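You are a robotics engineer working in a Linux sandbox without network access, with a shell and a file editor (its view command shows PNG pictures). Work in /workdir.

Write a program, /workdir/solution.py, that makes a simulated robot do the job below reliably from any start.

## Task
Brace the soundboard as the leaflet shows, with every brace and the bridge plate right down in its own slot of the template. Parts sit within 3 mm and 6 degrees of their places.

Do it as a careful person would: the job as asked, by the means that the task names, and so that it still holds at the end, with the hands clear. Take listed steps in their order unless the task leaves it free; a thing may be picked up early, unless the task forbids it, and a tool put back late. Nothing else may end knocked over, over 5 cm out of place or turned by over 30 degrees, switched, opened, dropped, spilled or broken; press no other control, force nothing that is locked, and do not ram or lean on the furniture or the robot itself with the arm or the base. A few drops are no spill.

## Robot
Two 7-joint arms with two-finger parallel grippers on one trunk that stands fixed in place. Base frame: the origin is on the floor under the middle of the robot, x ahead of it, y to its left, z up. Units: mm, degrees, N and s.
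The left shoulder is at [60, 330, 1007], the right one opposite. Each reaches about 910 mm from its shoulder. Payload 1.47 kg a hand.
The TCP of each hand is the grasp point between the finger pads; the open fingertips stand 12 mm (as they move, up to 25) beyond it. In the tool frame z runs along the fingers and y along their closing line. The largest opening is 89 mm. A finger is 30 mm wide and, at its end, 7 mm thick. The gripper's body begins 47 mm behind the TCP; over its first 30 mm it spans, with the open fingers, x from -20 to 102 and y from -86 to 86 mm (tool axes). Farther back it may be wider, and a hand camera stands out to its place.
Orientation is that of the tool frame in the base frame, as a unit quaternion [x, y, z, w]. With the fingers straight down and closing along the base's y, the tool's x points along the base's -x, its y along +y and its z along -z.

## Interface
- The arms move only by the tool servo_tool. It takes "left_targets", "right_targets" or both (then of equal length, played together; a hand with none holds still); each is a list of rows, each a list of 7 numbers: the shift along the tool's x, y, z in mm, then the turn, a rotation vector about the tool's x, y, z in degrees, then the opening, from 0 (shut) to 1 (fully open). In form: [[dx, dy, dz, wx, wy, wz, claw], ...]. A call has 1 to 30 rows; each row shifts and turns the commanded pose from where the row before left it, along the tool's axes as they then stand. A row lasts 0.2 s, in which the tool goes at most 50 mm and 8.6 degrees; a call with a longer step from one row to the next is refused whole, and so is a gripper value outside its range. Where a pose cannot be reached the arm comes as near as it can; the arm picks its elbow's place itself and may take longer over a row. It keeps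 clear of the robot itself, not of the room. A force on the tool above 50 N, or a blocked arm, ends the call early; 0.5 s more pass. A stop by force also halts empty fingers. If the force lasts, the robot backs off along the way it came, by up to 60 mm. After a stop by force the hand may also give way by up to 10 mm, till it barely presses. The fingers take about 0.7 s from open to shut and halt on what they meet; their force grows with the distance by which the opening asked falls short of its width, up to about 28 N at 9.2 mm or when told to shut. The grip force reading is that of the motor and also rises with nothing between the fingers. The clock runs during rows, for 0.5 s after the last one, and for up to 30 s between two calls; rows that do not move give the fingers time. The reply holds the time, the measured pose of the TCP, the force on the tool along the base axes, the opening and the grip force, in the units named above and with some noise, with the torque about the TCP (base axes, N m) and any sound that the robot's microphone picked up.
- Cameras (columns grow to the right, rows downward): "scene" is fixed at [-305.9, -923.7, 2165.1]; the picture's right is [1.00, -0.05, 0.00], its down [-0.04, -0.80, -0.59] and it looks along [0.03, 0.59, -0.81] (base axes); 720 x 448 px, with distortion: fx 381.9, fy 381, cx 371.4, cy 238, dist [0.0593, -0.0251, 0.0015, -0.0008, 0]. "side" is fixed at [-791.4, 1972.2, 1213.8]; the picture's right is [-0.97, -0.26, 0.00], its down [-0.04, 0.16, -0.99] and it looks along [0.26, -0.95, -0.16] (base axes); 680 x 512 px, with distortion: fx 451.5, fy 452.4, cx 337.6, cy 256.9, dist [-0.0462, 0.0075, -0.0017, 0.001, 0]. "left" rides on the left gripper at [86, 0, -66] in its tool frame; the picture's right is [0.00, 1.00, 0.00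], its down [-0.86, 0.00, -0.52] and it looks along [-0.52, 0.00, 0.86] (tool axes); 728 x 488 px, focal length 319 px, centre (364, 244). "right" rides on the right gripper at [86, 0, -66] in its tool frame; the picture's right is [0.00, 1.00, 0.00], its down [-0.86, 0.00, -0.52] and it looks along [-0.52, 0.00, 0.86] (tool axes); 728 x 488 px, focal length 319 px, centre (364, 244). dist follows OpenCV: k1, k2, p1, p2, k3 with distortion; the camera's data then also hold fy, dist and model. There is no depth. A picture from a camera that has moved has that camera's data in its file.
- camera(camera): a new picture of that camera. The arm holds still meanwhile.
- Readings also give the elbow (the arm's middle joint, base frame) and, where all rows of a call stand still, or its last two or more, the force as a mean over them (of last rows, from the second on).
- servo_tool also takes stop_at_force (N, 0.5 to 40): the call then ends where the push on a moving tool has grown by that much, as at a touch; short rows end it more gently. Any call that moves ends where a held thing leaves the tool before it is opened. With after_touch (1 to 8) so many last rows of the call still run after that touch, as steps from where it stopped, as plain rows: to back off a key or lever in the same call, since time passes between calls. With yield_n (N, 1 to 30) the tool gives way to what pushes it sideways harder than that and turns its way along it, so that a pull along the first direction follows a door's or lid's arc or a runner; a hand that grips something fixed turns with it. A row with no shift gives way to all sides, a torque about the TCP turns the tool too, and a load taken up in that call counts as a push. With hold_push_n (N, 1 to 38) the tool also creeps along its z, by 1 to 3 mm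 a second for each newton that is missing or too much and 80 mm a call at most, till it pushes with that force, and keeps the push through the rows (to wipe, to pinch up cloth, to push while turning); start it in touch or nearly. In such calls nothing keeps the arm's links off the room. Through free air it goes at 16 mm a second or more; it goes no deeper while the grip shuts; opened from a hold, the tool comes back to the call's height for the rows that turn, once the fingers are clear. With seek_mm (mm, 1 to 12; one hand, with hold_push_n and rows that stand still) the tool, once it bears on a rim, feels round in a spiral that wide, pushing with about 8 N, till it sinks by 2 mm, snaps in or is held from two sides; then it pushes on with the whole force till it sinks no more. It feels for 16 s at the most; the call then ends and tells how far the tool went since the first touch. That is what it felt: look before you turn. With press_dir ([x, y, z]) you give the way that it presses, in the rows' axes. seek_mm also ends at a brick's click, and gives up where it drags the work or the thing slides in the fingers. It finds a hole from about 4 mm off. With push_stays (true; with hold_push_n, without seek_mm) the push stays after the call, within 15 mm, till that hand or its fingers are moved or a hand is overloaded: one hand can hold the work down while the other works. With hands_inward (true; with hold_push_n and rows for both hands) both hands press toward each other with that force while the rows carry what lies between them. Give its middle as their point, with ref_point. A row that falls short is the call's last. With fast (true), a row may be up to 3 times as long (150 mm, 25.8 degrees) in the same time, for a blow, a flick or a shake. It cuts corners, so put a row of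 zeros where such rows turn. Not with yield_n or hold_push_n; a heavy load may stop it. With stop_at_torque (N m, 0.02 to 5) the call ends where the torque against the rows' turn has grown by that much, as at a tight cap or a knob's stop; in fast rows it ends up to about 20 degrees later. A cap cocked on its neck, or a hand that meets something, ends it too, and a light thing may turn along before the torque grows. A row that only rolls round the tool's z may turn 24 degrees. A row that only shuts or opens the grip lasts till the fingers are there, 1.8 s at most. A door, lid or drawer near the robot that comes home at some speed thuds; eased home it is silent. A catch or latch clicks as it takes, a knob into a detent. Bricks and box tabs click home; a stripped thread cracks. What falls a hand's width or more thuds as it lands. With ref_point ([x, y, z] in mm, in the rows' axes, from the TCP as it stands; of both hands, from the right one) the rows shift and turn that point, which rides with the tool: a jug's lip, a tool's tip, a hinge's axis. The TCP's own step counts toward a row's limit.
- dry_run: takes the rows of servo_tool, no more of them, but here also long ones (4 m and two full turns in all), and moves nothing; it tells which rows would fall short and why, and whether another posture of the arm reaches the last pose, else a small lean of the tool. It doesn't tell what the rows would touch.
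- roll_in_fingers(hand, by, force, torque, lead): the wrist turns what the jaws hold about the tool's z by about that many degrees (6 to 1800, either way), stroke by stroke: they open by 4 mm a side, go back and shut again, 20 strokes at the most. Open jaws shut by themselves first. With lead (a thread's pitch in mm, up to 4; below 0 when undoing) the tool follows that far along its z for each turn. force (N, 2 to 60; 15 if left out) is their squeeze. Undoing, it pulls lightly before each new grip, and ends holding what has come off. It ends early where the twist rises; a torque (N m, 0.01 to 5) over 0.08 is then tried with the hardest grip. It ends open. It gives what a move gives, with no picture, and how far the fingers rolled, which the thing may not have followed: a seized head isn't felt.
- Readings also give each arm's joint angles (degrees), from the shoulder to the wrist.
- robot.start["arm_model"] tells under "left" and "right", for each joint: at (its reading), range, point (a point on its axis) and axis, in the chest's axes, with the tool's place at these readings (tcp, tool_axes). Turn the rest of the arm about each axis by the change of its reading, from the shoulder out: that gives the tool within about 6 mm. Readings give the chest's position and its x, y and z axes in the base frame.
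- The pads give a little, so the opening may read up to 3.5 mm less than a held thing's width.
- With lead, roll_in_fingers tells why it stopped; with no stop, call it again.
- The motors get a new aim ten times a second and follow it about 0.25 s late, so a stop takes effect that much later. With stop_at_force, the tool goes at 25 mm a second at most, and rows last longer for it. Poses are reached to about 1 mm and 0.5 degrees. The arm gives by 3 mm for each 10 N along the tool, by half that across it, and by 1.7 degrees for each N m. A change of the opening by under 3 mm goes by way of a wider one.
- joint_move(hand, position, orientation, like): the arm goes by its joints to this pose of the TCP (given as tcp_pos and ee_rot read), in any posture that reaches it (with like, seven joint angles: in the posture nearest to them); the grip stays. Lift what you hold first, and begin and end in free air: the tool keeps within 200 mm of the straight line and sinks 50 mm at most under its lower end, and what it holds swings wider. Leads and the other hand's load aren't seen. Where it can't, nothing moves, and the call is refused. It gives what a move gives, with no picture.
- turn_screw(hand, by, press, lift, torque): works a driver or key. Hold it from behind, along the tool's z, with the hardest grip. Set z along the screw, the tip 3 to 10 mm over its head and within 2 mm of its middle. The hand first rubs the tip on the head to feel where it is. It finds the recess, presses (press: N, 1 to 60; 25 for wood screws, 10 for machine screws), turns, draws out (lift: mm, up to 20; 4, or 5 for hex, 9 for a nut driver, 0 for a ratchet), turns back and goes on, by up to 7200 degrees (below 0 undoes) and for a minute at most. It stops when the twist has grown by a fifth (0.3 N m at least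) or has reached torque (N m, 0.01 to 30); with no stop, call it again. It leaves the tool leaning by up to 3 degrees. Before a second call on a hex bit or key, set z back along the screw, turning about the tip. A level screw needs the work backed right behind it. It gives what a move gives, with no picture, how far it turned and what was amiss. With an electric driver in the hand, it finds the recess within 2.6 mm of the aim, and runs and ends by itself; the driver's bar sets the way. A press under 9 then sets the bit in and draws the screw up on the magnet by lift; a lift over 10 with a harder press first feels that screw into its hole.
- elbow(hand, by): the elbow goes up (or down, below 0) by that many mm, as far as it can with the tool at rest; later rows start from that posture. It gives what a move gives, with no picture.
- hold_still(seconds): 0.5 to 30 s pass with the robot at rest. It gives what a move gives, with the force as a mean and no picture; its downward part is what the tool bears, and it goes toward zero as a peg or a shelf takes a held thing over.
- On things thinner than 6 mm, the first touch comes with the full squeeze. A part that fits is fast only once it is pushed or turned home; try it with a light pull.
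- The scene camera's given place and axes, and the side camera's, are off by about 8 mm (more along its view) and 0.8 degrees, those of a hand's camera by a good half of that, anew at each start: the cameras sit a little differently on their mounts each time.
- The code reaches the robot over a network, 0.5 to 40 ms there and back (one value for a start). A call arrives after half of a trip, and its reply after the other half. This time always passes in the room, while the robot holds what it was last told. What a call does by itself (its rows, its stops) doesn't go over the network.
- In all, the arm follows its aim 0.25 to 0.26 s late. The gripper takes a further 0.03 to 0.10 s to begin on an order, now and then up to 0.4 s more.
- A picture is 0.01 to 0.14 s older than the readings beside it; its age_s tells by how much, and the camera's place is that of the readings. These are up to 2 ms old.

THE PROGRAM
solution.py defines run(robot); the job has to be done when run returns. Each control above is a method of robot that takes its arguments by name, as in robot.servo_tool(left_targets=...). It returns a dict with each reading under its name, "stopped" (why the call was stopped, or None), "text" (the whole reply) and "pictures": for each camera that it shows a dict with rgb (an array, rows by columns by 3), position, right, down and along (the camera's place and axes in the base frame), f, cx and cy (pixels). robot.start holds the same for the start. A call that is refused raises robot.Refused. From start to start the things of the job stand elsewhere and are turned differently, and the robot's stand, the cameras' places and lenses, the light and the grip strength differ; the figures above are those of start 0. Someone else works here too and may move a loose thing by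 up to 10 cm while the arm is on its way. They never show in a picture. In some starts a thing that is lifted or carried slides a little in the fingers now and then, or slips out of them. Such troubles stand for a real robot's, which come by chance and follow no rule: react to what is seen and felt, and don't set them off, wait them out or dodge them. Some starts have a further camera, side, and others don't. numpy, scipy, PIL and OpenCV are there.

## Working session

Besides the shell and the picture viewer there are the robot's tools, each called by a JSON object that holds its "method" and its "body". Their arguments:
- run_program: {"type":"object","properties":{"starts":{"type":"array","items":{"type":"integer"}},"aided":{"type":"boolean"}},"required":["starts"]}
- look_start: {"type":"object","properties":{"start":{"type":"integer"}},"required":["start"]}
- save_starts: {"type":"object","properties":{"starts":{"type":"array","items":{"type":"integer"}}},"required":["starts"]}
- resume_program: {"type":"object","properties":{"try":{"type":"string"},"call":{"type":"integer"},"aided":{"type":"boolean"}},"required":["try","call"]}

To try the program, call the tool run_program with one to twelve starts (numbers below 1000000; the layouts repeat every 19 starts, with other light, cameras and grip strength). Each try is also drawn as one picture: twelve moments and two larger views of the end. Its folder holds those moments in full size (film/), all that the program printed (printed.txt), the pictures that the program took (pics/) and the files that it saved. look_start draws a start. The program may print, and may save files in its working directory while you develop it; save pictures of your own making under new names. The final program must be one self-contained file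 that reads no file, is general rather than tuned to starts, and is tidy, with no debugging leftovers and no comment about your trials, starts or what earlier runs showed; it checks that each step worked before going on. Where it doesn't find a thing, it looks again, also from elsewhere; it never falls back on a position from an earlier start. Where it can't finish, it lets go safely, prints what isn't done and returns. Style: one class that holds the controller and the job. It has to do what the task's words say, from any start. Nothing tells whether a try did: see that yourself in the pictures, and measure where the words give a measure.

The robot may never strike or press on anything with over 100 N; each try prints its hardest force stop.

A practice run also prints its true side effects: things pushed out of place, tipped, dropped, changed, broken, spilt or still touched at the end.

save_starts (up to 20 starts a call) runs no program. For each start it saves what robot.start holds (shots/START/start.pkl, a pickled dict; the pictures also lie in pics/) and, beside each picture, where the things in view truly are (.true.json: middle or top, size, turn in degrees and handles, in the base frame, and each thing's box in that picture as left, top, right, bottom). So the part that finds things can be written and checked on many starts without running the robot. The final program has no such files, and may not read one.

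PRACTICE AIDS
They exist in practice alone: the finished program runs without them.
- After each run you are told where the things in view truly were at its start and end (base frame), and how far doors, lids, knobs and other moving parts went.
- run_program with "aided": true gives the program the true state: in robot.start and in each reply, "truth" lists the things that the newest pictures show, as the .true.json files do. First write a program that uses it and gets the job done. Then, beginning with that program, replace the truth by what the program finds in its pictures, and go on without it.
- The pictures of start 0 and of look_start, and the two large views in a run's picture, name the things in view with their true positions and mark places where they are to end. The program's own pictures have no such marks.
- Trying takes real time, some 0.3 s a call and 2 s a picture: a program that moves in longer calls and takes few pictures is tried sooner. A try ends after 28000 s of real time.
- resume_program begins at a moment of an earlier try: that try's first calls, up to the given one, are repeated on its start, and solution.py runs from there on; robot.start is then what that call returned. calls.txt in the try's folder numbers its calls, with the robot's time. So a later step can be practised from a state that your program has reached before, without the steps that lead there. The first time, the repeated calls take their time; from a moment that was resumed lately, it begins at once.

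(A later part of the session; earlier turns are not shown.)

View /workdir/v/a.png

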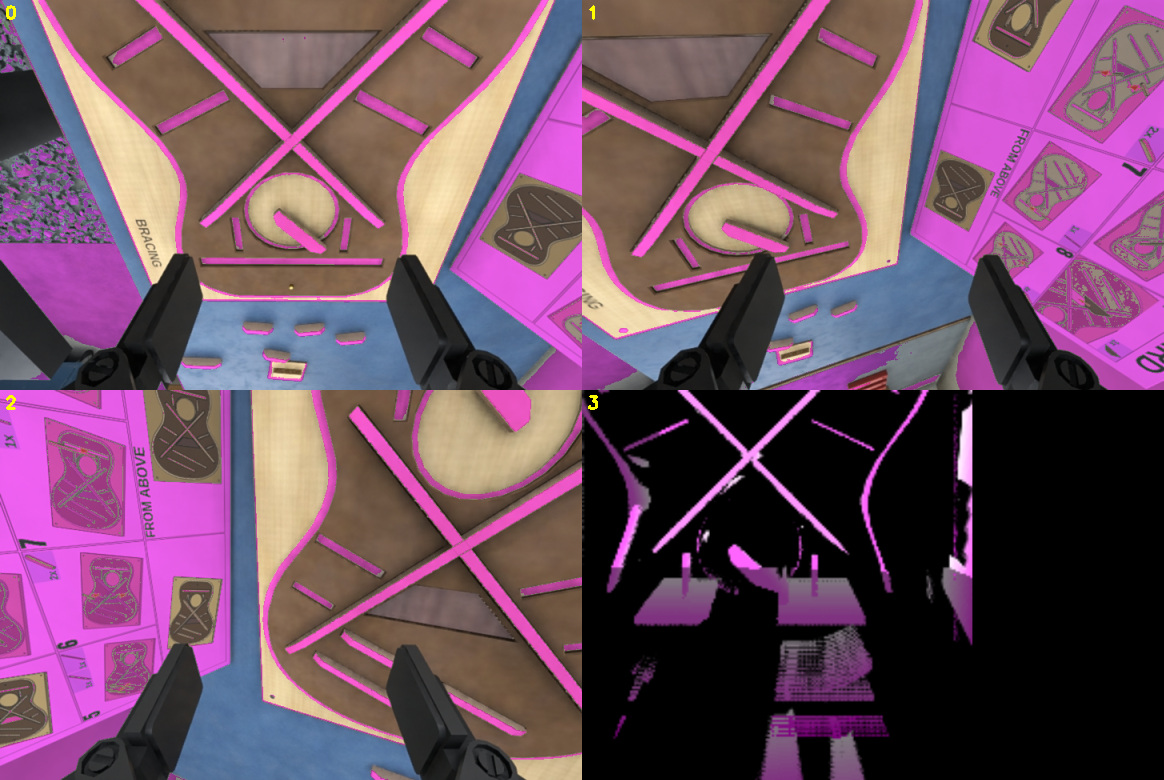

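```bash
cd /workdir; ls; wc -l core.py; cat build.py
```

```text
b0.txt
b1.txt
ba0.npy
ba0.py
ba1.npy
ba1.py
bench.py
boards.pkl
build.py
cams.pkl
cams2.pkl
cases
cases2
col0.py
core.py
core_v1.py
core_v2.py
core_v3.py
core_v4.py
core_v5.py
core_v6.py
d_brace.py
d_plate.py
dev.py
devtail.py
drops.py
e1.py
e10.py
e11.py
e12.py
e13.py
e2.py
e3.py
e4.py
e5.py
e6.py
e7.py
e8.py
e9.py
ed.py
er0.py
fits
fnd.py
gains0.pkl
gains1.pkl
geo.py
harvest.py
harvest2.py
jh.py
kin.py
lap.py
lg.sh
lg2.sh
lib0.py
meas0.py
meas1.py
meas2.py
mont.py
mv.py
one.py
one2.py
pics
pics.py
plan_test.py
reach0.py
replay.py
resume.py
runs
shots
snap.py
solution.py
start0
states
stress.py
sv.py
t0.py
t1.py
t10.py
t11.py
t12.py
t13.py
t14.py
t15.py
t16.py
t17.py
t18.py
t2.py
t3.py
t4.py
t5.py
t6.py
t7.py
t8.py
t9.py
th.py
topple.py
v
vis.py
x1.py
x2.py
1373 core.py
import sys,re
src=open('core.py').read()
if len(sys.argv)>1 and sys.argv[1]=='final':
    out=''.join(l for l in src.splitlines(True) if not l.rstrip().endswith('# dbg'))
else:
    out=src+open('devtail.py').read()
    open('dev.py','w').write(out)
    for extra in sys.argv[1:]: out+=open(extra).read()
compile(out,'solution.py','exec')
open('solution.py','w').write(out)
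```

```bash
cd /workdir; sed -n 1,420p core.py
```

```text
"""Braces a guitar soundboard in the order of the leaflet.

Poses are 4x4 matrices in the template's frame: its origin is where the two long slots cross, on
the slots' floor, x points away from the robot and z up. A part's frame lies in the middle of its
underside, with x along it. Lengths are in mm, angles in degrees.
"""
import collections
import functools
import itertools
import re
from types import SimpleNamespace as Record

import cv2
import numpy as np
from numpy.linalg import inv, norm
from scipy.optimize import least_squares
from scipy.spatial.transform import Rotation

NOTCHED, BRIDGING, PLATE = "notched brace", "bridging brace", "bridge plate"
X_BRACES = (NOTCHED, BRIDGING)
# Length, width, height, length of the tapers and height of the ends.
SIZES = {
    NOTCHED: (356, 9, 16.7, 30, 9.8),
    BRIDGING: (356, 9, 16.7, 30, 9.8),
    PLATE: (132, 40, 3, 40, 0),
    "long tone bar": (205, 8, 16, 12.3, 8.6),
    "short tone bar": (160, 8, 16, 12.3, 8.6),
    "finger brace": (74, 8, 16, 10.3, 8.8),
    "wide brace": (230, 13, 16, 12.5, 9.2),
    "stub brace": (50, 8, 16, 7, 8.9),
}
NOTCH_AT, NOTCH_WIDTH = 37.0, 10.0
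# The template's slots in the leaflet's order: part, x, y, yaw.
SLOTS = [
    (NOTCHED, -26.15, 26.15, -45),
    (BRIDGING, 26.15, 26.15, -135),
    (PLATE, 0, 63, 0),
    ("long tone bar", -7.36, 147.59, 158.55),
    ("short tone bar", 43.47, 179.25, 158.55),
    ("finger brace", 90.6, 21.47, 155.17),
    ("finger brace", -90.6, 21.47, -155.17),
    ("wide brace", 0, -163.16, 0),
    ("stub brace", 125.68, 72.52, 155.17),
    ("stub brace", -125.68, 72.52, -155.17),
    ("stub brace", 64.05, -119.1, 90),
    ("stub brace", -64.05, -119.1, 90),
]
# Heights above the slots' floor.
BENCH, REST, BOARD, SLOT_WALL, TEMPLATE = -21.0, -7.0, -3.0, 3.25, 4.6
BOARD_X, BOARD_Y = (-196, 196), (-249, 268.5)
HALF_OUTLINE = np.array([(79, -227), (117, -206), (134, -172), (134, -138), (111, -65), (110, -39), (124, -1),
                         (161, 49), (181, 103), (180, 145), (156, 195), (112, 225), (73, 240), (30, 246)])
SOUNDHOLE_Y, SOUNDHOLE_RADIUS = -88, 52
LEAFLET_X, LEAFLET_HALF_WIDTH = 215, 260
# Colours are balanced so that the template has this brown; the plate's purple then exceeds this level.
TEMPLATE_BROWN, PLATE_PURPLE = np.array([1.27, 1, 0.79]), 0.08
# Shifts along and across a slot at which a part that stays high is tried again.
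ALONG = [(sign * shift, 0) for shift in (0.8, 1.6, 2.6, 3.6) for sign in (-1, 1)]
ACROSS = [(0, sign * shift) for shift in (0.7, 1.4) for sign in (-1, 1)]
# A search starts its fits this far above the height that the colours suggest, and seeks edges this far around.
FIT_STARTS = [(-2, 6), (0.5, 3), (5, 4)]
TILTS = (0, 6, 12, 18, 24, 30, 35, -6, -12, -18)
MAX_TRIES = 12
CARRY_HEIGHT, HANDOVER_HEIGHT, SWING_HEIGHT = 36, 75, 135
# How far the fingertips reach below the plate, and how much wider than a part they open to take it and to let it go.
PLATE_OVERREACH, GRASP_GAP, RELEASE_GAP = 3.5, 10, 7

HANDS = {"left": 1, "right": -1}
FULL_OPENING, FULL_SQUEEZE = 89.0, 10.0
FINGER_HALF_WIDTH = 15.0
# Points on a finger's outline: how far out from the pad's face, and how far up from the tip.
FINGER_PROFILE = [(0, 0), (7, 0), (7, 5), (12.5, 8.5), (14, 17)]
WRIST_TO_TCP, WRIST_OFFSET, MIN_STRETCH, MAX_STRETCH = 247.0, 76.0, 300.0, 638.0
CAMERA_MOUNT = np.array([[0, -0.8563, -0.5165, 86], [1, 0, 0, 0], [0, -0.5165, 0.8563, -66], [0, 0, 0, 1]])


def pose(at=(0, 0, 0), yaw=0, pitch=0, roll=0):
    matrix = np.eye(4)
    matrix[:3, :3] = Rotation.from_euler("ZYX", [yaw, pitch, roll], degrees=True).as_matrix()
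    matrix[:3, 3] = at
    return matrix


def twist(vector):
    """The pose for a shift followed by a rotation vector."""
    matrix = np.eye(4)
    matrix[:3, :3] = cv2.Rodrigues(np.radians(np.asarray(vector[3:], float)))[0]
    matrix[:3, 3] = vector[:3]
    return matrix


def untwist(matrix):
    return np.r_[matrix[:3, 3], Rotation.from_matrix(matrix[:3, :3]).as_rotvec(degrees=True)]


def apply(matrix, points):
    return np.asarray(points, float) @ matrix[:3, :3].T + matrix[:3, 3]


def raised(matrix, by):
    return pose((0, 0, by)) @ matrix


def at_least(matrix, height):
    return raised(matrix, max(0, height - matrix[2, 3]))


def wrap(angle):
    return (angle + 180) % 360 - 180


def bearing(vector):
    return np.degrees(np.arctan2(vector[1], vector[0]))


def tool_pose(at, heading, tilt=0):
    """Fingers down with the camera toward the heading; a positive tilt lifts the camera's side."""
    return pose(at, heading, -tilt, 180)


def heading_of(tool):
    return wrap(bearing(tool[:2, 1]) + 90)


def fingertip(opening):
    """How far the fingertips stand beyond the TCP."""
    return np.sqrt(55 ** 2 - (opening - 18) ** 2 / 4) - 30


def tips_at(height, tilt, opening):
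    """The tool's pose with the lowest edge of the fingertips at a height over the origin."""
    middle = (0.3 * tilt, 0, height + FINGER_HALF_WIDTH * np.sin(np.radians(abs(tilt))))
    return tool_pose(middle, 0, tilt) @ pose((0, 0, -fingertip(opening)))


def project(view, points):
    """Pixels of points given in the camera's frame."""
    return view.centre + view.f * points[..., :2] / np.maximum(points[..., 2:], 1)


def sample(image, pixels, outside=0.0):
    pixels = pixels.astype(np.float32)
    return cv2.remap(image, pixels[..., 0], pixels[..., 1], cv2.INTER_LINEAR, borderValue=outside)


def grid(xs, ys, z):
    x, y = np.meshgrid(xs, ys)
    return np.stack([x, y, np.full(x.shape, float(z))], -1)


def plan_outline(kind, margin=0.0):
    """A part's outline from above, counterclockwise."""
    length, width, _, taper, _ = SIZES[kind]
    x, y = length / 2 + margin, width / 2 + margin
    if kind == PLATE:
        return np.array([(taper - x + 0.6 * margin, -y), (x - taper - 0.6 * margin, -y),
                         (x + 1.4 * margin, y), (-x - 1.4 * margin, y)])
    return np.array([(-x, -y), (x, -y), (x, y), (-x, y)])


def draw_outline(image, kind, at, margin, value):
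    """Fills a part's outline in a plan with 2 mm to the pixel and the origin in its middle."""
    ring = apply(at, np.c_[plan_outline(kind, margin), np.zeros(4)])[:, :2]
    cv2.fillPoly(image, [np.int32((ring / 2 + np.array(image.shape[::-1]) // 2) * 16)], value, shift=4)


def roll_of(at):
    return np.degrees(np.arctan2(at[2, 1], at[2, 2]))


def quarter_turns(kind, at):
    """By how many quarter turns about its length a brace is off upright."""
    return 0 if kind == PLATE else round(roll_of(at) / 90) % 4


def squared(kind, at):
    """A brace's pose once upright fingers have squeezed it: rolled about its middle till a face is level."""
    middle = pose((0, 0, SIZES[kind][2] / 2))
    return at if kind == PLATE else at @ middle @ pose(roll=90 * quarter_turns(kind, at) - roll_of(at)) @ inv(middle)


def underside(kind, quarters):
    """The frame of the face that a part lies on after so many quarter turns, and its width and height then."""
    width, height = SIZES[kind][1:3]
    across, tall = (height, width) if quarters % 2 else (width, height)
    return pose((0, 0, height / 2), roll=-90 * quarters) @ pose((0, 0, -tall / 2)), across, tall


def distance_to(part, points):
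    """How far points are from a part's bounding box."""
    size = np.array(SIZES[part.kind][:3])
    return norm(np.maximum(np.abs(apply(inv(part.pose), points) - (0, 0, size[2] / 2)) - size / 2, 0), axis=-1)


def distance_to_board(points):
    points, (low, high) = np.asarray(points)[..., :2], np.array([BOARD_X, BOARD_Y]).T
    return norm(points - np.clip(points, low, high), axis=-1)


def on_board(points):
    return distance_to_board(points) == 0


def in_air(at):
    return at[2, 3] > HANDOVER_HEIGHT - 15


@functools.lru_cache(None)
def template_distances():
    """The distance from the template in a plan with 1 mm to the pixel and the origin at 300, 300."""
    free = np.ones((601, 601), np.uint8)
    cv2.fillPoly(free, [np.int32(np.r_[HALF_OUTLINE, HALF_OUTLINE[::-1] * (-1, 1)] + 300)], 0)
    cv2.circle(free, (300, 300 + SOUNDHOLE_Y), SOUNDHOLE_RADIUS, 1, -1)
    return cv2.distanceTransform(free, cv2.DIST_L2, 5)


def distance_to_steps(points):
    """How far points are from the edge of the board or the template that rises above them."""
    template = sample(template_distances(), points[None, :, :2] + 300, 100)[0]
    return np.select([points[:, 2] < BOARD - 1.5, points[:, 2] < TEMPLATE - 1.5],
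                     [distance_to_board(points), template], np.inf)


def spread(start, end, spacing, inset):
    length = norm(end - start)
    inset = min(inset, length / 3)
    steps = np.linspace(inset, length - inset, int(np.clip(length / spacing, 3, 100))) / length
    return start + steps[:, None] * (end - start)


@functools.lru_cache(None)
def solid_edges(kind):
    """Points on a part's edges, the edges' directions and the normals of the two faces at each."""
    length, width, height, taper, end = SIZES[kind]
    if kind == PLATE:
        ring, depth = np.c_[plan_outline(kind), np.zeros(4)], np.array([0.0, 0, height])
    else:
        x = length / 2
        profile = [(-x, 0), (x, 0), (x, end), (x - taper, height), (taper - x, height), (-x, end)]
        ring, depth = np.array([(u, width / 2, h) for u, h in profile]), np.array([0.0, -width, 0])
    cap, following = depth / norm(depth), np.roll(ring, -1, 0)
    sides = np.cross(following - ring, cap)
    sides /= norm(sides, axis=1, keepdims=True)
    rows = []
    for a, b, side, before in zip(ring, following, sides, np.roll(sides, 1, 0)):
        for start, stop, faces in ((a, b, (side, -cap)), (a + depth, b + depth, (side, cap)),
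                                   (a, a + depth, (side, before))):
            rows += [(p, (stop - start) / norm(stop - start), *faces) for p in spread(start, stop, 3, 2)]
    return np.array(rows).transpose(1, 0, 2)


def outline_edges(kind, eye, up):
    """A part's outline as seen from eye: points, directions along and directions outward."""
    points, along, first, second = solid_edges(kind)
    keep = (((eye - points) * first).sum(1) > 0) != (((eye - points) * second).sum(1) > 0)
    return points[keep], along[keep], (first + second)[keep]


def top_edges(kind, eye, up):
    """The rims of a part's upward faces, which are lit best."""
    points, along, first, second = solid_edges(kind)
    swap = (second @ up > first @ up)[:, None]
    upper, lower = np.where(swap, second, first), np.where(swap, first, second)
    sight = (eye - points) / norm(eye - points, axis=1, keepdims=True)
    keep = (upper @ up > 0.6) & ((upper - lower) @ up > 0.5) & ((sight * upper).sum(1) > 0.25)
    outward = lower - upper * (lower * upper).sum(1, keepdims=True)
    return points[keep], along[keep], outward[keep]


@functools.lru_cache(None)
def slot_rims():
    rows = []
    for kind, x, y, yaw in SLOTS:
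        ring = apply(pose((x, y, 0), yaw), np.c_[plan_outline(kind, 0.5), np.zeros(4)])
        for a, b in zip(ring, np.roll(ring, -1, 0)):
            along = (b - a) / norm(b - a)
            rows += [(p, along, np.cross(along, (0, 0, 1))) for p in spread(a, b, 5, 4) if norm(p) > 16]
    return np.array(rows).transpose(1, 0, 2)


def slot_edges(eye, up):
    """Where the slots' floor ends for the eye: under a near wall's top, at a far wall's foot."""
    points, along, outward = slot_rims()
    slant = ((eye - points) * outward).sum(1) / eye[2]
    points = points + np.outer(slant > 0, (0, 0, SLOT_WALL))
    keep = (slant < 0.9) & (slant > -1.2)
    return points[keep], along[keep], outward[keep]


def probes(kind, height):
    """The shifts to try for a brace that stays at a height.

    Once the bridging brace straddles the notched one, a shift along its length would tip that over.
    """
    if kind == BRIDGING:
        return ALONG if height > 12 else ACROSS * 2
    return sorted(ALONG + ACROSS, key=norm)


def cues_for(kind, at):
    """The edges by which a part is recognised, each with the signal that falls off across them."""
    outline, top = functools.partial(outline_edges, kind), functools.partial(top_edges, kind)
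    ends = apply(at, [(SIZES[kind][0] * share, 0, 0) for share in (-0.5, 0, 0.5)])
    return [(outline, "purple") if kind == PLATE else (top, "pale")] + [(outline, "warm")] * (not on_board(ends).any())


def trace(view, image, to_camera, edges, reach):
    """Seeks across each model edge, within reach mm, the place where the image falls off most."""
    points, along, outward = edges
    local = apply(to_camera, points)
    pixels = project(view, local)
    seen = (local[:, 2] > 25) & (sample(view.clear, pixels[None])[0] > 0.99) if len(points) else []
    if not np.any(seen):
        return None
    points, pixels, scale = points[seen], pixels[seen], view.f / local[seen, 2]
    tangent = project(view, apply(to_camera, points + along[seen])) - pixels
    tangent /= norm(tangent, axis=1, keepdims=True) + 1e-9
    normal = tangent[:, ::-1] * (1, -1)
    away = project(view, apply(to_camera, points + outward[seen])) - pixels
    normal *= np.sign((normal * away).sum(1, keepdims=True))
    span = np.maximum(reach * scale, 1.8)
    offsets = span[:, None] * np.linspace(-1, 1, 33)
    line = pixels[:, None] + offsets[..., None] * normal[:, None]
    fall = sum(sample(image, line + (k * tangent - normal)[:, None])
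               - sample(image, line + (k * tangent + normal)[:, None]) for k in (-1, 0, 1)) / 3
    peak, rows = fall.argmax(1), np.arange(len(fall))
    found = (peak > 0) & (peak < 32) & (fall.max(1) > 0.04)
    peak = np.clip(peak, 1, 31)
    a, b, c = (fall[rows, peak + k] for k in (-1, 0, 1))
    offset = offsets[rows, peak] + span / 32 * np.clip((a - c) / np.minimum(a - 2 * b + c, -1e-6), -1, 1)
    return Record(view=view, points=points, normal=normal, scale=scale, found=found, offset=offset,
                  pixels=pixels + offset[:, None] * normal)


def fit_edges(cues, guess, views, freedom, reaches=(3, 1.5, 1)):
    """Moves a model till its edges lie on those of the pictures.

    freedom says how far each of the pose's six components may be off. Gives the pose, the share
    of the best cue's points in view that the pictures bear out, and the number of such points.
    """
    freedom = np.asarray(freedom, float)
    free, change = freedom > 0, np.zeros(6)

    def traces(model, signal, reach):
        placed = guess @ twist(change)
        for view in views:
            to_camera = inv(view.camera) @ placed
            edges = model(inv(to_camera)[:3, 3], placed[2, :3])
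            result = trace(view, getattr(view, signal), to_camera, edges, reach)
            if result:
                yield result

    def residuals(values, seen, softness):
        change[free] = values
        placed = guess @ twist(change)
        errors = [((project(t.view, apply(inv(t.view.camera) @ placed, t.points)) - t.pixels)
                   * t.normal).sum(1)[t.found] / softness for t in seen]
        return np.concatenate(errors + [values / freedom[free]])

    def verdict(model, signal):
        bleed = 0.7 * (signal == "purple")
        return [good for t in traces(model, signal, 1.5 + bleed)
                for good in t.found & (np.abs(t.offset) < 0.6 + bleed + 0.35 * t.scale)]

    for reach in reaches:
        arguments = ([t for cue in cues for t in traces(*cue, reach)], 0.25 + 0.15 * reach)
        change[free] = least_squares(residuals, change[free], args=arguments, loss="soft_l1", max_nfev=12).x
    verdicts = [verdict(*cue) for cue in cues]
    return Record(pose=guess @ twist(change), support=max(sum(v) / max(len(v), 1) for v in verdicts),
                  count=int(max(map(sum, verdicts))))


def opened(mask, size):
    return cv2.morphologyEx(mask.astype(np.uint8), cv2.MORPH_OPEN, np.ones((size, size)))


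def blobs(mask, places):
    """The places of each patch of a mask; patches a notch's width apart count as one."""
    count, labels = cv2.connectedComponents(cv2.dilate(mask, np.ones((15, 15))))
    return [places[(labels == label) & (mask > 0)] for label in range(1, count)]


def bars(points):
    """Splits points of a plan into straight bars and yields each one's pose, length and width."""
    turns = np.radians(np.arange(0, 180))
    while len(points) > 120:
        across = points @ np.array([-np.sin(turns), np.cos(turns)])
        low = across.min(0)
        counts = [np.convolve(np.bincount(column.astype(int), minlength=9), np.ones(9), "valid")
                  for column in (across - low).T]
        best = int(np.argmax([c.max() for c in counts]))
        member = np.abs(across[:, best] - low[best] - counts[best].argmax() - 4.5) < 6
        for _ in range(3):
            centre = points[member].mean(0)
            axes = np.linalg.svd(points[member] - centre, full_matrices=False)[2]
            u, v = ((points - centre) @ axes.T).T
            inside = np.sort(u[np.abs(v) < 4])
            run, bridged = (max(np.split(inside, np.flatnonzero(np.diff(inside) > gap) + 1), key=len)
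                            for gap in (3, NOTCH_WIDTH + 5))
            if abs(np.ptp(bridged) - SIZES[BRIDGING][0]) < 10:
                run = bridged
            member = (np.abs(v) < 11) & (u >= run[0] - 2) & (u <= run[-1] + 2)
        length = run[-1] - run[0] + 1
        yield centre + axes[0] * (run[0] + run[-1]) / 2, bearing(axes[0]), length, member.sum() / length
        points = points[~member]


def best_matches(plan, kind, count):
    """The places where a plan, with 2 mm to the pixel, looks most like a part: score, column, row and yaw."""
    yaws = np.arange(0, 360, 6) if kind == PLATE else np.arange(0, 180, 2)
    scores = []
    for yaw in yaws:
        pattern = np.zeros((SIZES[kind][0] // 4 * 2 + 31,) * 2, np.float32)
        for shift, margin, value in ((0, 13, -0.3), (-14, 2, -1), (14, 2, -1), (0, 5, 0), (0, 0, 1)):
            draw_outline(pattern, kind, pose(yaw=yaw) @ pose((shift, 0, 0)), margin, value)
        scores.append(cv2.filter2D(plan, -1, pattern / pattern.clip(0).sum(), borderType=cv2.BORDER_CONSTANT))
    score, turn = np.max(scores, 0), np.argmax(scores, 0)
    for _ in range(count):
        _, best, _, (u, v) = cv2.minMaxLoc(score)
        if best > 0.15:
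```

```bash
cd /workdir; sed -n 420,900p core.py
```

```text
        if best > 0.15:
            dbg("match", best, u, v, yaws[turn[v, u]])  # dbg
            yield best, u, v, yaws[turn[v, u]]
        cv2.circle(score, (u, v), 6 + SIZES[kind][0] // 12, 0, -1)


class Bracer:
    """Finds the template and the parts with the hand cameras and sets each part into its slot."""

    def __init__(self, robot):
        self.robot = robot
        self.readings = dict(robot.start)
        self.opening = {hand: FULL_OPENING for hand in HANDS}
        self.mount = {hand: CAMERA_MOUNT.copy() for hand in HANDS}
        self.gains = {hand: np.ones(3, np.float32) for hand in HANDS}
        self.shoulder = {hand: np.add(robot.start["chest position"], robot.start["arm_model"][hand]["point"][0])
                         for hand in HANDS}
        self.template = {hand: np.eye(4) for hand in HANDS}
        self.aim = {hand: self.measured(hand) for hand in HANDS}
        self.parked = set()
        self.loose = []
        self.placed = []
        self.failed = []
        self.dragged = []

    # ---- Moving ----

    def measured(self, hand):
        """The tool's pose in the base frame."""
        matrix = np.eye(4)
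        matrix[:3, :3] = Rotation.from_quat(self.readings[hand + "_ee_rot"]).as_matrix()
        matrix[:3, 3] = self.readings[hand + "_tcp_pos"]
        return matrix

    def tool(self, hand):
        return inv(self.template[hand]) @ self.measured(hand)

    def loaded(self, hand):
        return self.readings[hand + "_gripper_width"] > self.opening[hand] + 3

    def azimuth(self, hand, target):
        return bearing(target[:3, 3] - self.shoulder[hand])

    def outward(self, hand, spot):
        return bearing(spot - apply(inv(self.template[hand]), self.shoulder[hand]))

    def strain(self, hand, tool):
        """How far the arm stretches and the wrist rolls for a pose of the tool."""
        target = self.template[hand] @ tool
        wrist = target[:3, 3] - WRIST_TO_TCP * target[:3, 2] - self.shoulder[hand]
        axial = wrist @ target[:3, 2]
        stretch = np.hypot(axial, np.sqrt(wrist @ wrist - axial ** 2) - WRIST_OFFSET)
        return stretch, abs(wrap(heading_of(target) - self.azimuth(hand, target)))

    def rows(self, hand, targets, step, turn, level):
        """Rows that take the tool through the targets without passing the wrist's end stop.

        With level, the tool swings about the vertical, as a held part needs; else about its own axis.
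        """
        here = self.aim[hand]
        facing = self.azimuth(hand, here) + HANDS[hand] * self.readings[hand + "_joint angles"][6]
        heading = facing + wrap(heading_of(here) - facing)
        rows = []
        for target in targets:
            start, target = here, self.template[hand] @ target
            azimuth = self.azimuth(hand, target)
            swing = wrap(heading_of(target) - heading)
            if abs(heading + swing - azimuth) > 190:
                swing -= 360 * np.sign(heading + swing - azimuth)
            lean = untwist(inv(start) @ pose(yaw=-swing) @ target if level else target @ pose(yaw=swing) @ inv(start))[3:]
            shift = target[:3, 3] - start[:3, 3]
            count = int(np.ceil(max(norm(shift) / step, (abs(swing) + norm(lean)) / turn, 1)))
            for share in np.arange(1, count + 1) / count:
                leaning = twist(np.r_[0, 0, 0, share * lean])
                there = pose(yaw=share * swing) @ start @ leaning if level else leaning @ start @ pose(yaw=-share * swing)
                there[:3, 3] = start[:3, 3] + share * shift
                rows.append([*map(float, untwist(inv(here) @ there)), self.opening[hand] / FULL_OPENING])
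                here = there
            heading += swing
        return rows

    def servo(self, hand, rows, **options):
        """Plays rows and keeps track of the commanded pose; tells whether they ran to their end."""
        for first in range(0, len(rows), 30):
            batch = rows[first:first + 30]
            self.readings.update(self.robot.servo_tool(**{hand + "_targets": batch}, **options))
            path = list(itertools.accumulate([twist(row[:6]) for row in batch], np.matmul, initial=self.aim[hand]))
            actual, stopped = self.measured(hand), self.readings["stopped"]
            if stopped:
                row = re.search(r"row (\d+).*on the row's line", stopped)
                path.append(actual)
                if row:
                    start, step = path[int(row[1]) - 1], np.array(batch[int(row[1]) - 1][:6])
                    share = untwist(inv(start) @ actual)[:3] @ step[:3] / max(step[:3] @ step[:3], 0.01)
                    path[-1] = start @ twist(np.r_[share * step[:3], np.clip(share, 0, 1) * step[3:]])
            error = untwist(inv(path[-1]) @ actual)
            astray = "out of reach" in self.readings["text"] or norm(error[:3]) > 7 or norm(error[3:]) > 3
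            if astray: dbg("ASTRAY", error, [l for l in self.readings["text"].split("\n") if "reach" in l], self.readings[hand + "_joint angles"])  # dbg
            self.aim[hand] = actual if astray else path[-1] @ twist(error * (0 if stopped else 0.35))
            if stopped or astray:
                return False
        return True

    def move(self, hand, *targets, opening=None, step=40.0, turn=8.0, **options):
        """Takes the tool through the targets; tells whether it got to the last one."""
        level = self.loaded(hand)
        if opening is not None:
            self.opening[hand] = opening
        self.parked.discard(hand)
        through = self.servo(hand, self.rows(hand, targets, step, turn, level), **options)
        error = untwist(inv(targets[-1]) @ self.tool(hand))  # dbg
        dbg("move", hand, P(self.tool(hand)), "err", error, "F", self.readings[hand + "_force"], "w", self.readings[hand + "_gripper_width"], "q7", self.readings[hand + "_joint angles"][6], "t", self.readings["time_s"], (self.readings["stopped"] or "")[:60])  # dbg
        return through

    def settle_arm(self, hand, target):
        """Takes the tool up and, by the joints, over a pose, into a posture with the elbow up."""
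        if self.tool(hand)[2, 3] < SWING_HEIGHT - 5:
            self.move(hand, at_least(self.tool(hand), SWING_HEIGHT), step=25)
        goal = self.template[hand] @ at_least(target, SWING_HEIGHT)
        azimuth = self.azimuth(hand, goal)
        like = [-HANDS[hand] * azimuth, 25, -10, 90, 5, 65, HANDS[hand] * wrap(heading_of(goal) - azimuth)]
        try:
            self.readings.update(self.robot.joint_move(
                hand=hand, position=goal[:3, 3].tolist(), like=[float(angle) for angle in like],
                orientation=Rotation.from_matrix(goal[:3, :3]).as_quat().tolist()))
        except self.robot.Refused:
            dbg("REFUSED", traceback.format_exc()[-200:])  # dbg
            return
        dbg("joint move", hand, untwist(inv(goal) @ self.measured(hand)), self.readings[hand + "_joint angles"], self.readings["time_s"], self.readings["stopped"])  # dbg
        self.aim[hand] = self.measured(hand)

    def set_fingers(self, hand, opening):
        self.opening[hand] = opening
        self.readings.update(self.robot.servo_tool(**{hand + "_targets": [[0, 0, 0, 0, 0, 0, opening / FULL_OPENING]] * 2}))

    def reachable(self, hand, *targets):
        """Tells whether the arm, from its present posture, can carry a part through the targets."""
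        text = self.robot.dry_run(**{hand + "_targets": self.rows(hand, targets, 60, 25, True)[:30]})["text"]
        if "fall short" in text: dbg("dry", text)  # dbg
        return "fall short" not in text

    def park(self, hand):
        """Takes an arm up and aside, out of the other one's way."""
        if hand not in self.parked:
            aside = tool_pose(self.shoulder[hand] + (430, 280 * HANDS[hand], 10), 0)
            self.travel(hand, inv(self.template[hand]) @ aside)
            self.parked.add(hand)

    def use(self, hand):
        for other in HANDS:
            if other != hand:
                self.park(other)

    def travel(self, hand, target, opening=FULL_OPENING):
        """Takes the empty hand to a pose, clear above everything that lies on the bench."""
        for attempt in range(2):
            joints = np.abs(self.readings[hand + "_joint angles"])
            if attempt or joints[2] > 50 or joints[4] > 110:
                self.settle_arm(hand, target)
            stops = [at_least(end, 75) for end in (self.tool(hand), target) if end[2, 3] < 70]
            if self.move(hand, *stops, target, opening=opening):
                return True
        return False

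    # ---- Seeing ----

    def view_of(self, hand, picture):
        """Prepares a picture of a hand camera: its pose, what the gripper hides, and its signals."""
        rgb = (cv2.GaussianBlur(picture["rgb"].astype(np.float32), (0, 0), 0.6) + 1) * self.gains[hand]
        red, green, blue = cv2.split(rgb)
        white = np.percentile(rgb.max(2), 97)
        ratio = red / blue
        mat = (ratio < 0.78) & (blue > 0.3 * white)
        bench = np.median(ratio[mat]) if mat.sum() > 3000 else 0.6
        view = Record(hand=hand, rgb=rgb, f=picture["f"], centre=np.array([picture["cx"], picture["cy"]], float),
                      measured=self.measured(hand), camera=self.tool(hand) @ self.mount[hand],
                      pale=rgb.min(2) / white, warm=(red - bench * blue) / white * 1.5,
                      wood=ratio / bench - 1, tone=cv2.GaussianBlur(blue / green, (0, 0), 0.8),
                      purple=cv2.GaussianBlur(np.log(red * blue / green ** 2), (0, 0), 0.8))
        clear = np.zeros(red.shape, np.uint8)
        clear[5:450, 5:-5] = 1
        gap = self.readings[hand + "_gripper_width"]
        tip, half = fingertip(gap), gap / 2
        for side in (-1, 1):
            for sections in ([(half, tip), (half + 8, tip), (half + 15, tip - 18), (half + 16, tip - 45), (half, tip - 45)],
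                             [(half + 22, tip - 38), (half - 1, tip - 38), (8, -50), (62, -50)]):
                corners = [(x, side * y, z) for y, z in sections for x in (-16, 16)]
                pixels = project(view, apply(inv(self.mount[hand]), corners))
                cv2.fillConvexPoly(clear, cv2.convexHull(pixels.astype(np.int32)), 0)
        view.clear = cv2.erode(clear, np.ones((9, 9))).astype(np.float32)
        return view

    def picture(self, hand):
        self.readings.update(self.robot.hold_still(seconds=0.5))
        self.readings.update(self.robot.camera(camera=hand))
        return dbg_picture(self.view_of(hand, self.readings["pictures"][hand]))  # dbg
        return self.view_of(hand, self.readings["pictures"][hand])

    def viewpoint(self, hand, spot, heading, distance, tilt=0, aside=0):
        """A tool pose that shows the spot in the clear part of the picture, leaning as far as reach demands."""
        tool = tool_pose((0, 0, 0), heading, tilt)
        tool[:3, 3] = spot - tool[:3, :3] @ apply(self.mount[hand], (aside, -0.22 * distance, distance))
        outward = self.outward(hand, spot)
        for lean in range(0, 55, 5):
            leaning = pose(spot, outward, -lean) @ inv(pose(spot, outward)) @ tool
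            lowest = apply(leaning, [(x, y, 25) for x in (-15, 15) for y in (-50, 50)])[:, 2].min()
            leaning = raised(leaning, max(0, 40 - lowest))
            if self.strain(hand, leaning)[0] < MAX_STRETCH - 10:
                break
        return leaning

    def look(self, hand, spot, heading, distance, tilt=0, aside=0):
        self.use(hand)
        self.travel(hand, self.viewpoint(hand, np.asarray(spot, float), heading, distance, tilt, aside))
        return self.picture(hand)

    def match_template(self, view):
        """The best match of the slot pattern in a picture, as a score and a pose in the base frame."""
        xs, ys = np.arange(100, 1150, 2.0), np.arange(-700, 700, 2.0)
        to_camera = inv(view.measured @ self.mount[view.hand])
        best = (0, None)
        for height in self.shoulder[view.hand][2] - np.arange(200, 320, 15):
            local = apply(to_camera, grid(xs, ys, height))
            plan = sample(view.pale, project(view, local), 0.4)
            plan -= cv2.GaussianBlur(plan, (0, 0), 5)
            for yaw in range(-21, 22, 3):
                pattern = np.zeros((241, 201), np.float32)
                for kind, x, y, turn in SLOTS:
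                    draw_outline(pattern, kind, pose(yaw=yaw) @ pose((x, y, 0), turn), 0, 1)
                pattern -= cv2.GaussianBlur(pattern, (0, 0), 5)
                _, score, _, (u, v) = cv2.minMaxLoc(cv2.matchTemplate(plan, pattern, cv2.TM_CCORR_NORMED))
                if score > best[0]:
                    best = (score, pose((xs[u + 100], ys[v + 120], height), yaw))
        return best

    def find_template(self):
        """Finds the template in the first pictures, or else from other places."""
        def views():
            for hand in HANDS:
                yield self.view_of(hand, self.robot.start["pictures"][hand])
            for hand, across in itertools.product(HANDS, (250, 450)):
                self.use(hand)
                self.move(hand, tool_pose(self.shoulder[hand] + (400, -across * HANDS[hand], 40), 0, 45))
                yield self.picture(hand)

        for view in views():
            score, guess = self.match_template(view)
            if guess is not None:
                fit = fit_edges([(slot_edges, "pale")], guess, [view], (15, 15, 15, 1, 1, 3), (8, 4, 2, 1.5))
                dbg("template", view.hand, score, P(guess), P(fit.pose), fit.support, fit.count)  # dbg
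                if fit.support > 0.6 and fit.count > 200:
                    self.template = {hand: pose(fit.pose[:3, 3], bearing(fit.pose[:2, 0])) for hand in HANDS}
                    return
        raise RuntimeError("the template was not found")

    def calibrate(self, hand):
        """Works out how a camera sits on its hand, its colour balance, and where the template lies for that arm."""
        side, first, shots = HANDS[hand], self.template[hand], []

        def residuals(values):
            mount, template = CAMERA_MOUNT @ twist(values[:6]), first @ twist(values[6:])
            errors = [(project(view, apply(inv(view.measured @ mount) @ template, points)) - pixels).ravel()
                      for view, points, pixels in shots]
            return np.concatenate(errors + [values / (6, 6, 6, 0.6, 0.6, 0.6, 15, 15, 15, 0.1, 0.1, 2)])

        for x, y, heading, distance, tilt in ((-20, 20, -90 * side, 290, 0), (-30, 50 * side, -90 * side, 170, -12),
                                              (-20, 30 * side, 0, 220, 30), (-50, 50 * side, 0, 170, 0),
                                              (-30, 50 * side, 90 * side, 170, 0), (-20, 20, 90 * side, 250, 25)):
            view = self.look(hand, (x, y, 0), heading, distance, tilt)
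            fit = fit_edges([(slot_edges, "pale")], np.eye(4), [view], (10, 10, 10, 1, 1, 1), (16, 8, 4, 2, 1))
            dbg("calib view", view.n, untwist(fit.pose), fit.support, fit.count)  # dbg
            if fit.support > 0.6 and fit.count > 120:
                to_camera = inv(view.camera) @ fit.pose
                points = trace(view, view.pale, to_camera, slot_edges(inv(to_camera)[:3, 3], None), 1).points[::8]
                shots.append((view, points, project(view, apply(to_camera, points))))
                result = least_squares(residuals, np.zeros(12), loss="soft_l1")
                self.mount[hand], self.template[hand] = CAMERA_MOUNT @ twist(result.x[:6]), first @ twist(result.x[6:])
                dbg("calib", hand, result.x, "rms", np.sqrt(np.mean(result.fun[:-12] ** 2)), P(self.template[hand]))  # dbg
        if len(shots) < 4:
            raise RuntimeError(f"the {hand} camera could not be calibrated")
        self.gains[hand] = np.float32(TEMPLATE_BROWN / np.median([self.template_colour(shot[0]) for shot in shots], 0))
        dbg("gains", hand, self.gains[hand])  # dbg

    @staticmethod
    def template_colour(view):
        """The template's colour in a picture, relative to its green."""
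        places = grid(np.arange(-110, 110, 4), np.arange(-200, 220, 4), TEMPLATE)
        pixels = project(view, apply(inv(view.camera), places))
        colours = sample(view.rgb, pixels)[sample(view.clear, pixels) > 0.99]
        return np.median(colours / colours[:, 1:2], 0)

    @staticmethod
    def plan_map(views, signal, xs, ys, heights):
        """What each view shows at each place of a plan, at each of the heights; masked where it is hidden."""
        layers = []
        for view, height in itertools.product(views, heights):
            local = apply(inv(view.camera), grid(xs, ys, height))
            pixels = project(view, local)
            hidden = (sample(view.clear, pixels) < 0.99) | (local[..., 2] < 25)
            layers.append(np.ma.array(sample(getattr(view, signal), pixels), mask=hidden))
        return np.ma.stack(layers)

    @staticmethod
    def refine(kind, at, views, reach=3):
        """Fits a loose part to pictures, keeping its height and its slope."""
        vertical = np.abs(at[2, :3]) > 0.7
        return fit_edges(cues_for(kind, at), at, views, np.r_[reach * ~vertical, 3 * vertical], (reach, reach / 2, 1.5, 1))

    @staticmethod
    def read_notch(at, views, kinds):
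        """Tells the two long braces and their ends apart by where the side face is broken; gives kind and pose."""
        scores = {}
        for kind, end in itertools.product(kinds, (1, -1)):
            contrasts, heights = [], (11, 13, 15) if kind == NOTCHED else (1, 3, 5)
            for view in views:
                to_camera = inv(view.camera) @ at
                eye = inv(to_camera)[:3, 3]
                if abs(eye[1]) < 0.2 * eye[2]:
                    continue
                points = [[(end * NOTCH_AT + u + k, np.sign(eye[1]) * 4.5, h) for h in heights for k in (-2, 0, 2)]
                          for u in (-12, 0, 12)]
                pixels = project(view, apply(to_camera, points))
                if sample(view.clear, pixels).min() > 0.99:
                    before, middle, after = sample(view.rgb, pixels)
                    contrasts.append(min(norm(middle - other, axis=1).mean() for other in (before, after)))
            scores[kind, end] = np.mean(contrasts) if contrasts else 0
        dbg("notch", scores)  # dbg
        kind, end = max(scores, key=scores.get)
        return kind, at @ pose(yaw=0 if end > 0 else 180)

    def list_loose(self, kind, seen, views=()):
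        self.loose.append(Record(kind=kind, pose=squared(kind, seen), seen=seen, views=list(views)))

    def survey(self, hand):
        """Looks over the bench on a hand's side of the board and lists the parts there."""
        side = HANDS[hand]
        edge = BOARD_Y[side > 0]
        views = [self.look(hand, (10, edge + side * out, BENCH), heading * side, 320)
                 for out, heading in ((70, 90), (230, 90), (260, -90), (90, -90))]
        self.loose = [part for part in self.loose if side * (part.pose[1, 3] - edge) < 0]
        xs, ys = np.arange(BOARD_X[0] - 80.0, 380), edge + side * np.arange(3.0, 480)
        places = grid(xs, ys, 0)[..., :2]
        level = self.plan_map(views, "wood", xs, ys, (BENCH + 1, BENCH + 7.5))
        mat = np.zeros(places.shape[:2], np.uint8)
        cv2.fillConvexPoly(mat, cv2.convexHull(cv2.findNonZero(opened((level.min(0) < 0.2).filled(False), 25))), 1)
        wood = (level.min(0) > 0.45).filled(False) & (cv2.erode(mat, np.ones((7, 7))) > 0)
        plate = ((self.plan_map(views, "purple", xs, ys, (REST + 3,)).mean(0) > PLATE_PURPLE)
                 & (self.plan_map(views, "wood", xs, ys, (REST + 3,)).min(0) > 0.45)).filled(False)
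        dbg_image("survey", np.dstack([wood * 255, plate * 255, mat * 80]))  # dbg
        for points in blobs(opened(plate, 9) & mat, places):
            if 2200 < len(points) < 4800:
                centre = points.mean(0)
                yaw = bearing(np.linalg.svd(points - centre, full_matrices=False)[2][0])
                guesses = [pose((*centre, REST), yaw + turn) @ pose((0, -2.5, 0)) for turn in (0, 180)]
                fit = max((self.refine(PLATE, guess, views, 6) for guess in guesses), key=lambda f: f.support)
                dbg("plate", len(points), P(fit.pose), fit.support, fit.count)  # dbg
                if fit.support > 0.45:
                    self.list_loose(PLATE, fit.pose, views)
        wood &= cv2.dilate(opened(wood, 23), np.ones((7, 7))) == 0
        for points in blobs(opened(wood, 3), places):
            for centre, yaw, length, width in bars(points):
                kind = min((k for k in SIZES if k != PLATE), key=lambda k: abs(SIZES[k][0] - length))
                if abs(SIZES[kind][0] - length) > 12:
                    dbg("bar?", centre, yaw, length, width)  # dbg
                    continue
                fit = self.refine(kind, pose((*centre, BENCH), yaw), views, 4)
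                if kind in X_BRACES:
                    kind, fit.pose = self.read_notch(fit.pose, views, X_BRACES)
                dbg("bar", kind, centre, yaw, length, width, P(fit.pose), fit.support, fit.count)  # dbg
                if fit.support > 0.65:
                    self.list_loose(kind, fit.pose, views)

    def views_around(self, spot, distance):
        """Four pictures of a spot from four sides."""
        hand = "left" if apply(self.template["left"], spot)[1] > 0 else "right"
        return [self.look(hand, spot, heading, distance, aside=side * 0.3 * distance)
                for heading, side in ((90, 1), (90, -1), (-90, 1), (-90, -1))]

    def matter(self, kind, views, xs, ys, heights):
        """For each height and place of a plan, whether all views show a part's colour there and no known part."""
        for view in views:
            tones = self.plan_map([view], "tone", np.arange(*BOARD_X, 8), np.arange(*BOARD_Y, 8), [0]).compressed()
            ground = np.median(tones) if len(tones) > 200 else 0
            own = view.purple > PLATE_PURPLE if kind == PLATE else (view.pale > 0.52) & (view.tone > ground + 0.045)
            view.match = (own & (view.wood > 0.45)).astype(np.float32)
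        layers = []
        for height in heights:
            places, votes = grid(xs, ys, height), self.plan_map(views, "match", xs, ys, [height])
            free = ~on_board(places) | (height > (BOARD if kind == PLATE else TEMPLATE))
            free &= (places[..., 0] < LEAFLET_X) | (np.abs(places[..., 1]) > LEAFLET_HALF_WIDTH)
            for part in self.loose + self.placed:
                free &= distance_to(part, places) > 3
            layers.append(votes.min(0).filled(0) * np.clip((votes.count(0) - 1) / 2, 0, 1) * free)
        return np.float32(layers)

    def rate(self, kind, views, middle, reach):
        """Fits a part to the pictures, starting from a pose of its middle; gives a merit and the part's pose."""
        length, width, height = SIZES[kind][:3]
        guess = middle @ pose((0, 0, -height / 2))
        fit = fit_edges(cues_for(kind, guess), guess, views, (5, 5, 5, 8, 4, 4), (reach, 3, 1.5, 1))
        axis = apply(fit.pose, [(length * share, 0, height / 2) for share in (0, -0.3, 0.3)])
        lowest = axis[0, 2] - np.abs(fit.pose[2, 1:3]) @ (width, height) / 2
        taken = any(np.median(distance_to(part, axis)) < 1.5 for part in self.loose + self.placed)
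        possible = lowest > (BOARD if on_board(axis[0]) else BENCH) - 3 and not taken
        askew = abs(np.sin(np.radians(2 * roll_of(fit.pose))))
        return possible * fit.support ** 2 * fit.count / length * (1 - 0.15 * askew), fit.pose

    def best_fit(self, kind, views, top):
        """The merit and pose of the best of the ways in which a part may lie with its upper side near a pose."""
        length, width, height = SIZES[kind][:3]
        fits = []
        for roll, (up, reach) in itertools.product((0, -40, 40) if kind == PLATE else range(0, 360, 45), FIT_STARTS):
            half = (height if kind == PLATE else np.abs(pose(roll=roll)[2, 1:3]) @ (width, height)) / 2
            fits.append(self.rate(kind, views, raised(top, up - half) @ pose(roll=roll), reach))
        merit, at = max(fits, key=lambda fit: fit[0])
        if merit > 0.8 and kind != PLATE:
            shifts = np.linspace(-1, 1, 7) * min(21, length / 6)
            fits += [self.rate(kind, views, at @ pose((shift, 0, height / 2), roll=roll), 3)
                     for shift in shifts for roll in (0, 180)]
        return max(fits, key=lambda fit: fit[0])

    def locate(self, kind, views, spot):
        """The pose around a spot that the pictures' colours and edges bear out best for a part, or None."""
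        length = SIZES[kind][0]
        xs, ys = (middle + np.arange(-150 - length / 2, 150 + length / 2, 2) for middle in spot[:2])
        heights = np.arange(BENCH + 3, 44, 2.5)
        matter = self.matter(kind, views, xs, ys, heights)
        dbg_image("search", matter.max(0) * 255)  # dbg
        layer, row, column = np.nonzero(matter > 0.3)
        points = np.c_[xs[column], ys[row], heights[layer]]
        best, found = 0.7, None
        for score, u, v, yaw in best_matches(cv2.GaussianBlur(matter.max(0), (0, 0), 1), kind, 8):
            along, across, height = apply(inv(pose((xs[u], ys[v], 0), yaw)), points).T
            member = (np.abs(along) < 0.45 * length) & (np.abs(across) < SIZES[kind][1] / 2 + 4)
            if member.sum() < 20 or best > 1.2:
                continue
            slope, middle = np.polyfit(along[member], height[member], 1)
            top = pose((xs[u], ys[v], middle), yaw, -np.degrees(np.arctan(slope)))
            merit, at = self.best_fit(kind, views, top)
            dbg("   guess", score * merit, P(at))  # dbg
            if score * merit > best:
                best, found = score * merit, at
        dbg("quality", best)  # dbg
        return found

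    def search(self, kind, spot):
        """Looks for a part that lies in any way near a spot, and lists it; tells whether it was found."""
        views = self.views_around(np.array([spot[0], spot[1], -5]), 230 + SIZES[kind][0] / 4)
        found, at = kind, self.locate(kind, views, spot)
        dbg_truth(self, views[0].hand, None, kind)  # dbg
        if at is None:
            dbg("NOT FOUND", kind, spot)  # dbg
            return False
        if kind in X_BRACES:
            unknown = set(X_BRACES) - {part.kind for part in self.loose + self.placed} | {kind}
            found, at = self.read_notch(at, views, unknown)
        dbg("FOUND", found, P(at), "centre", apply(at, (0, 0, SIZES[kind][2] / 2)), [v.n for v in views])  # dbg
        self.list_loose(found, at, views)
        return found == kind

    def search_everywhere(self, kind):
        for hand in HANDS:
            self.survey(hand)
        spots = itertools.product((0, -330, 350, -170, 170, -470, 490), (-80, 80))
        if not (any(part.kind == kind for part in self.loose) or any(self.search(kind, (x, y)) for y, x in spots)):
            raise RuntimeError(f"no {kind} was found")

    @staticmethod
    def seated(kind, slot, views):
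        """Tells whether the pictures show a part right down in its slot."""
        flat = kind == PLATE
        fit = fit_edges(cues_for(kind, slot), slot, views, (2, 2, 2, 0, 2, 2))
        ends = apply(inv(slot) @ fit.pose, [(SIZES[kind][0] * share, 0, 0) for share in (-0.5, 0.5)])
        dbg("seated?", kind, [v.n for v in views], untwist(inv(slot) @ fit.pose), "ends", ends[:, 2], fit.support, fit.count)  # dbg
        return (fit.support > (0.65 if flat else 0.8) and fit.count > 30 and abs(ends[:, 0].mean()) < 4
                and np.abs(ends[:, 1]).max() < 2 and -3.5 < ends[:, 2].min() and ends[:, 2].max() < (4.2 if flat else 1.8))

    # ---- Planning ----

    @staticmethod
    def grips(part, quarters, offsets):
```

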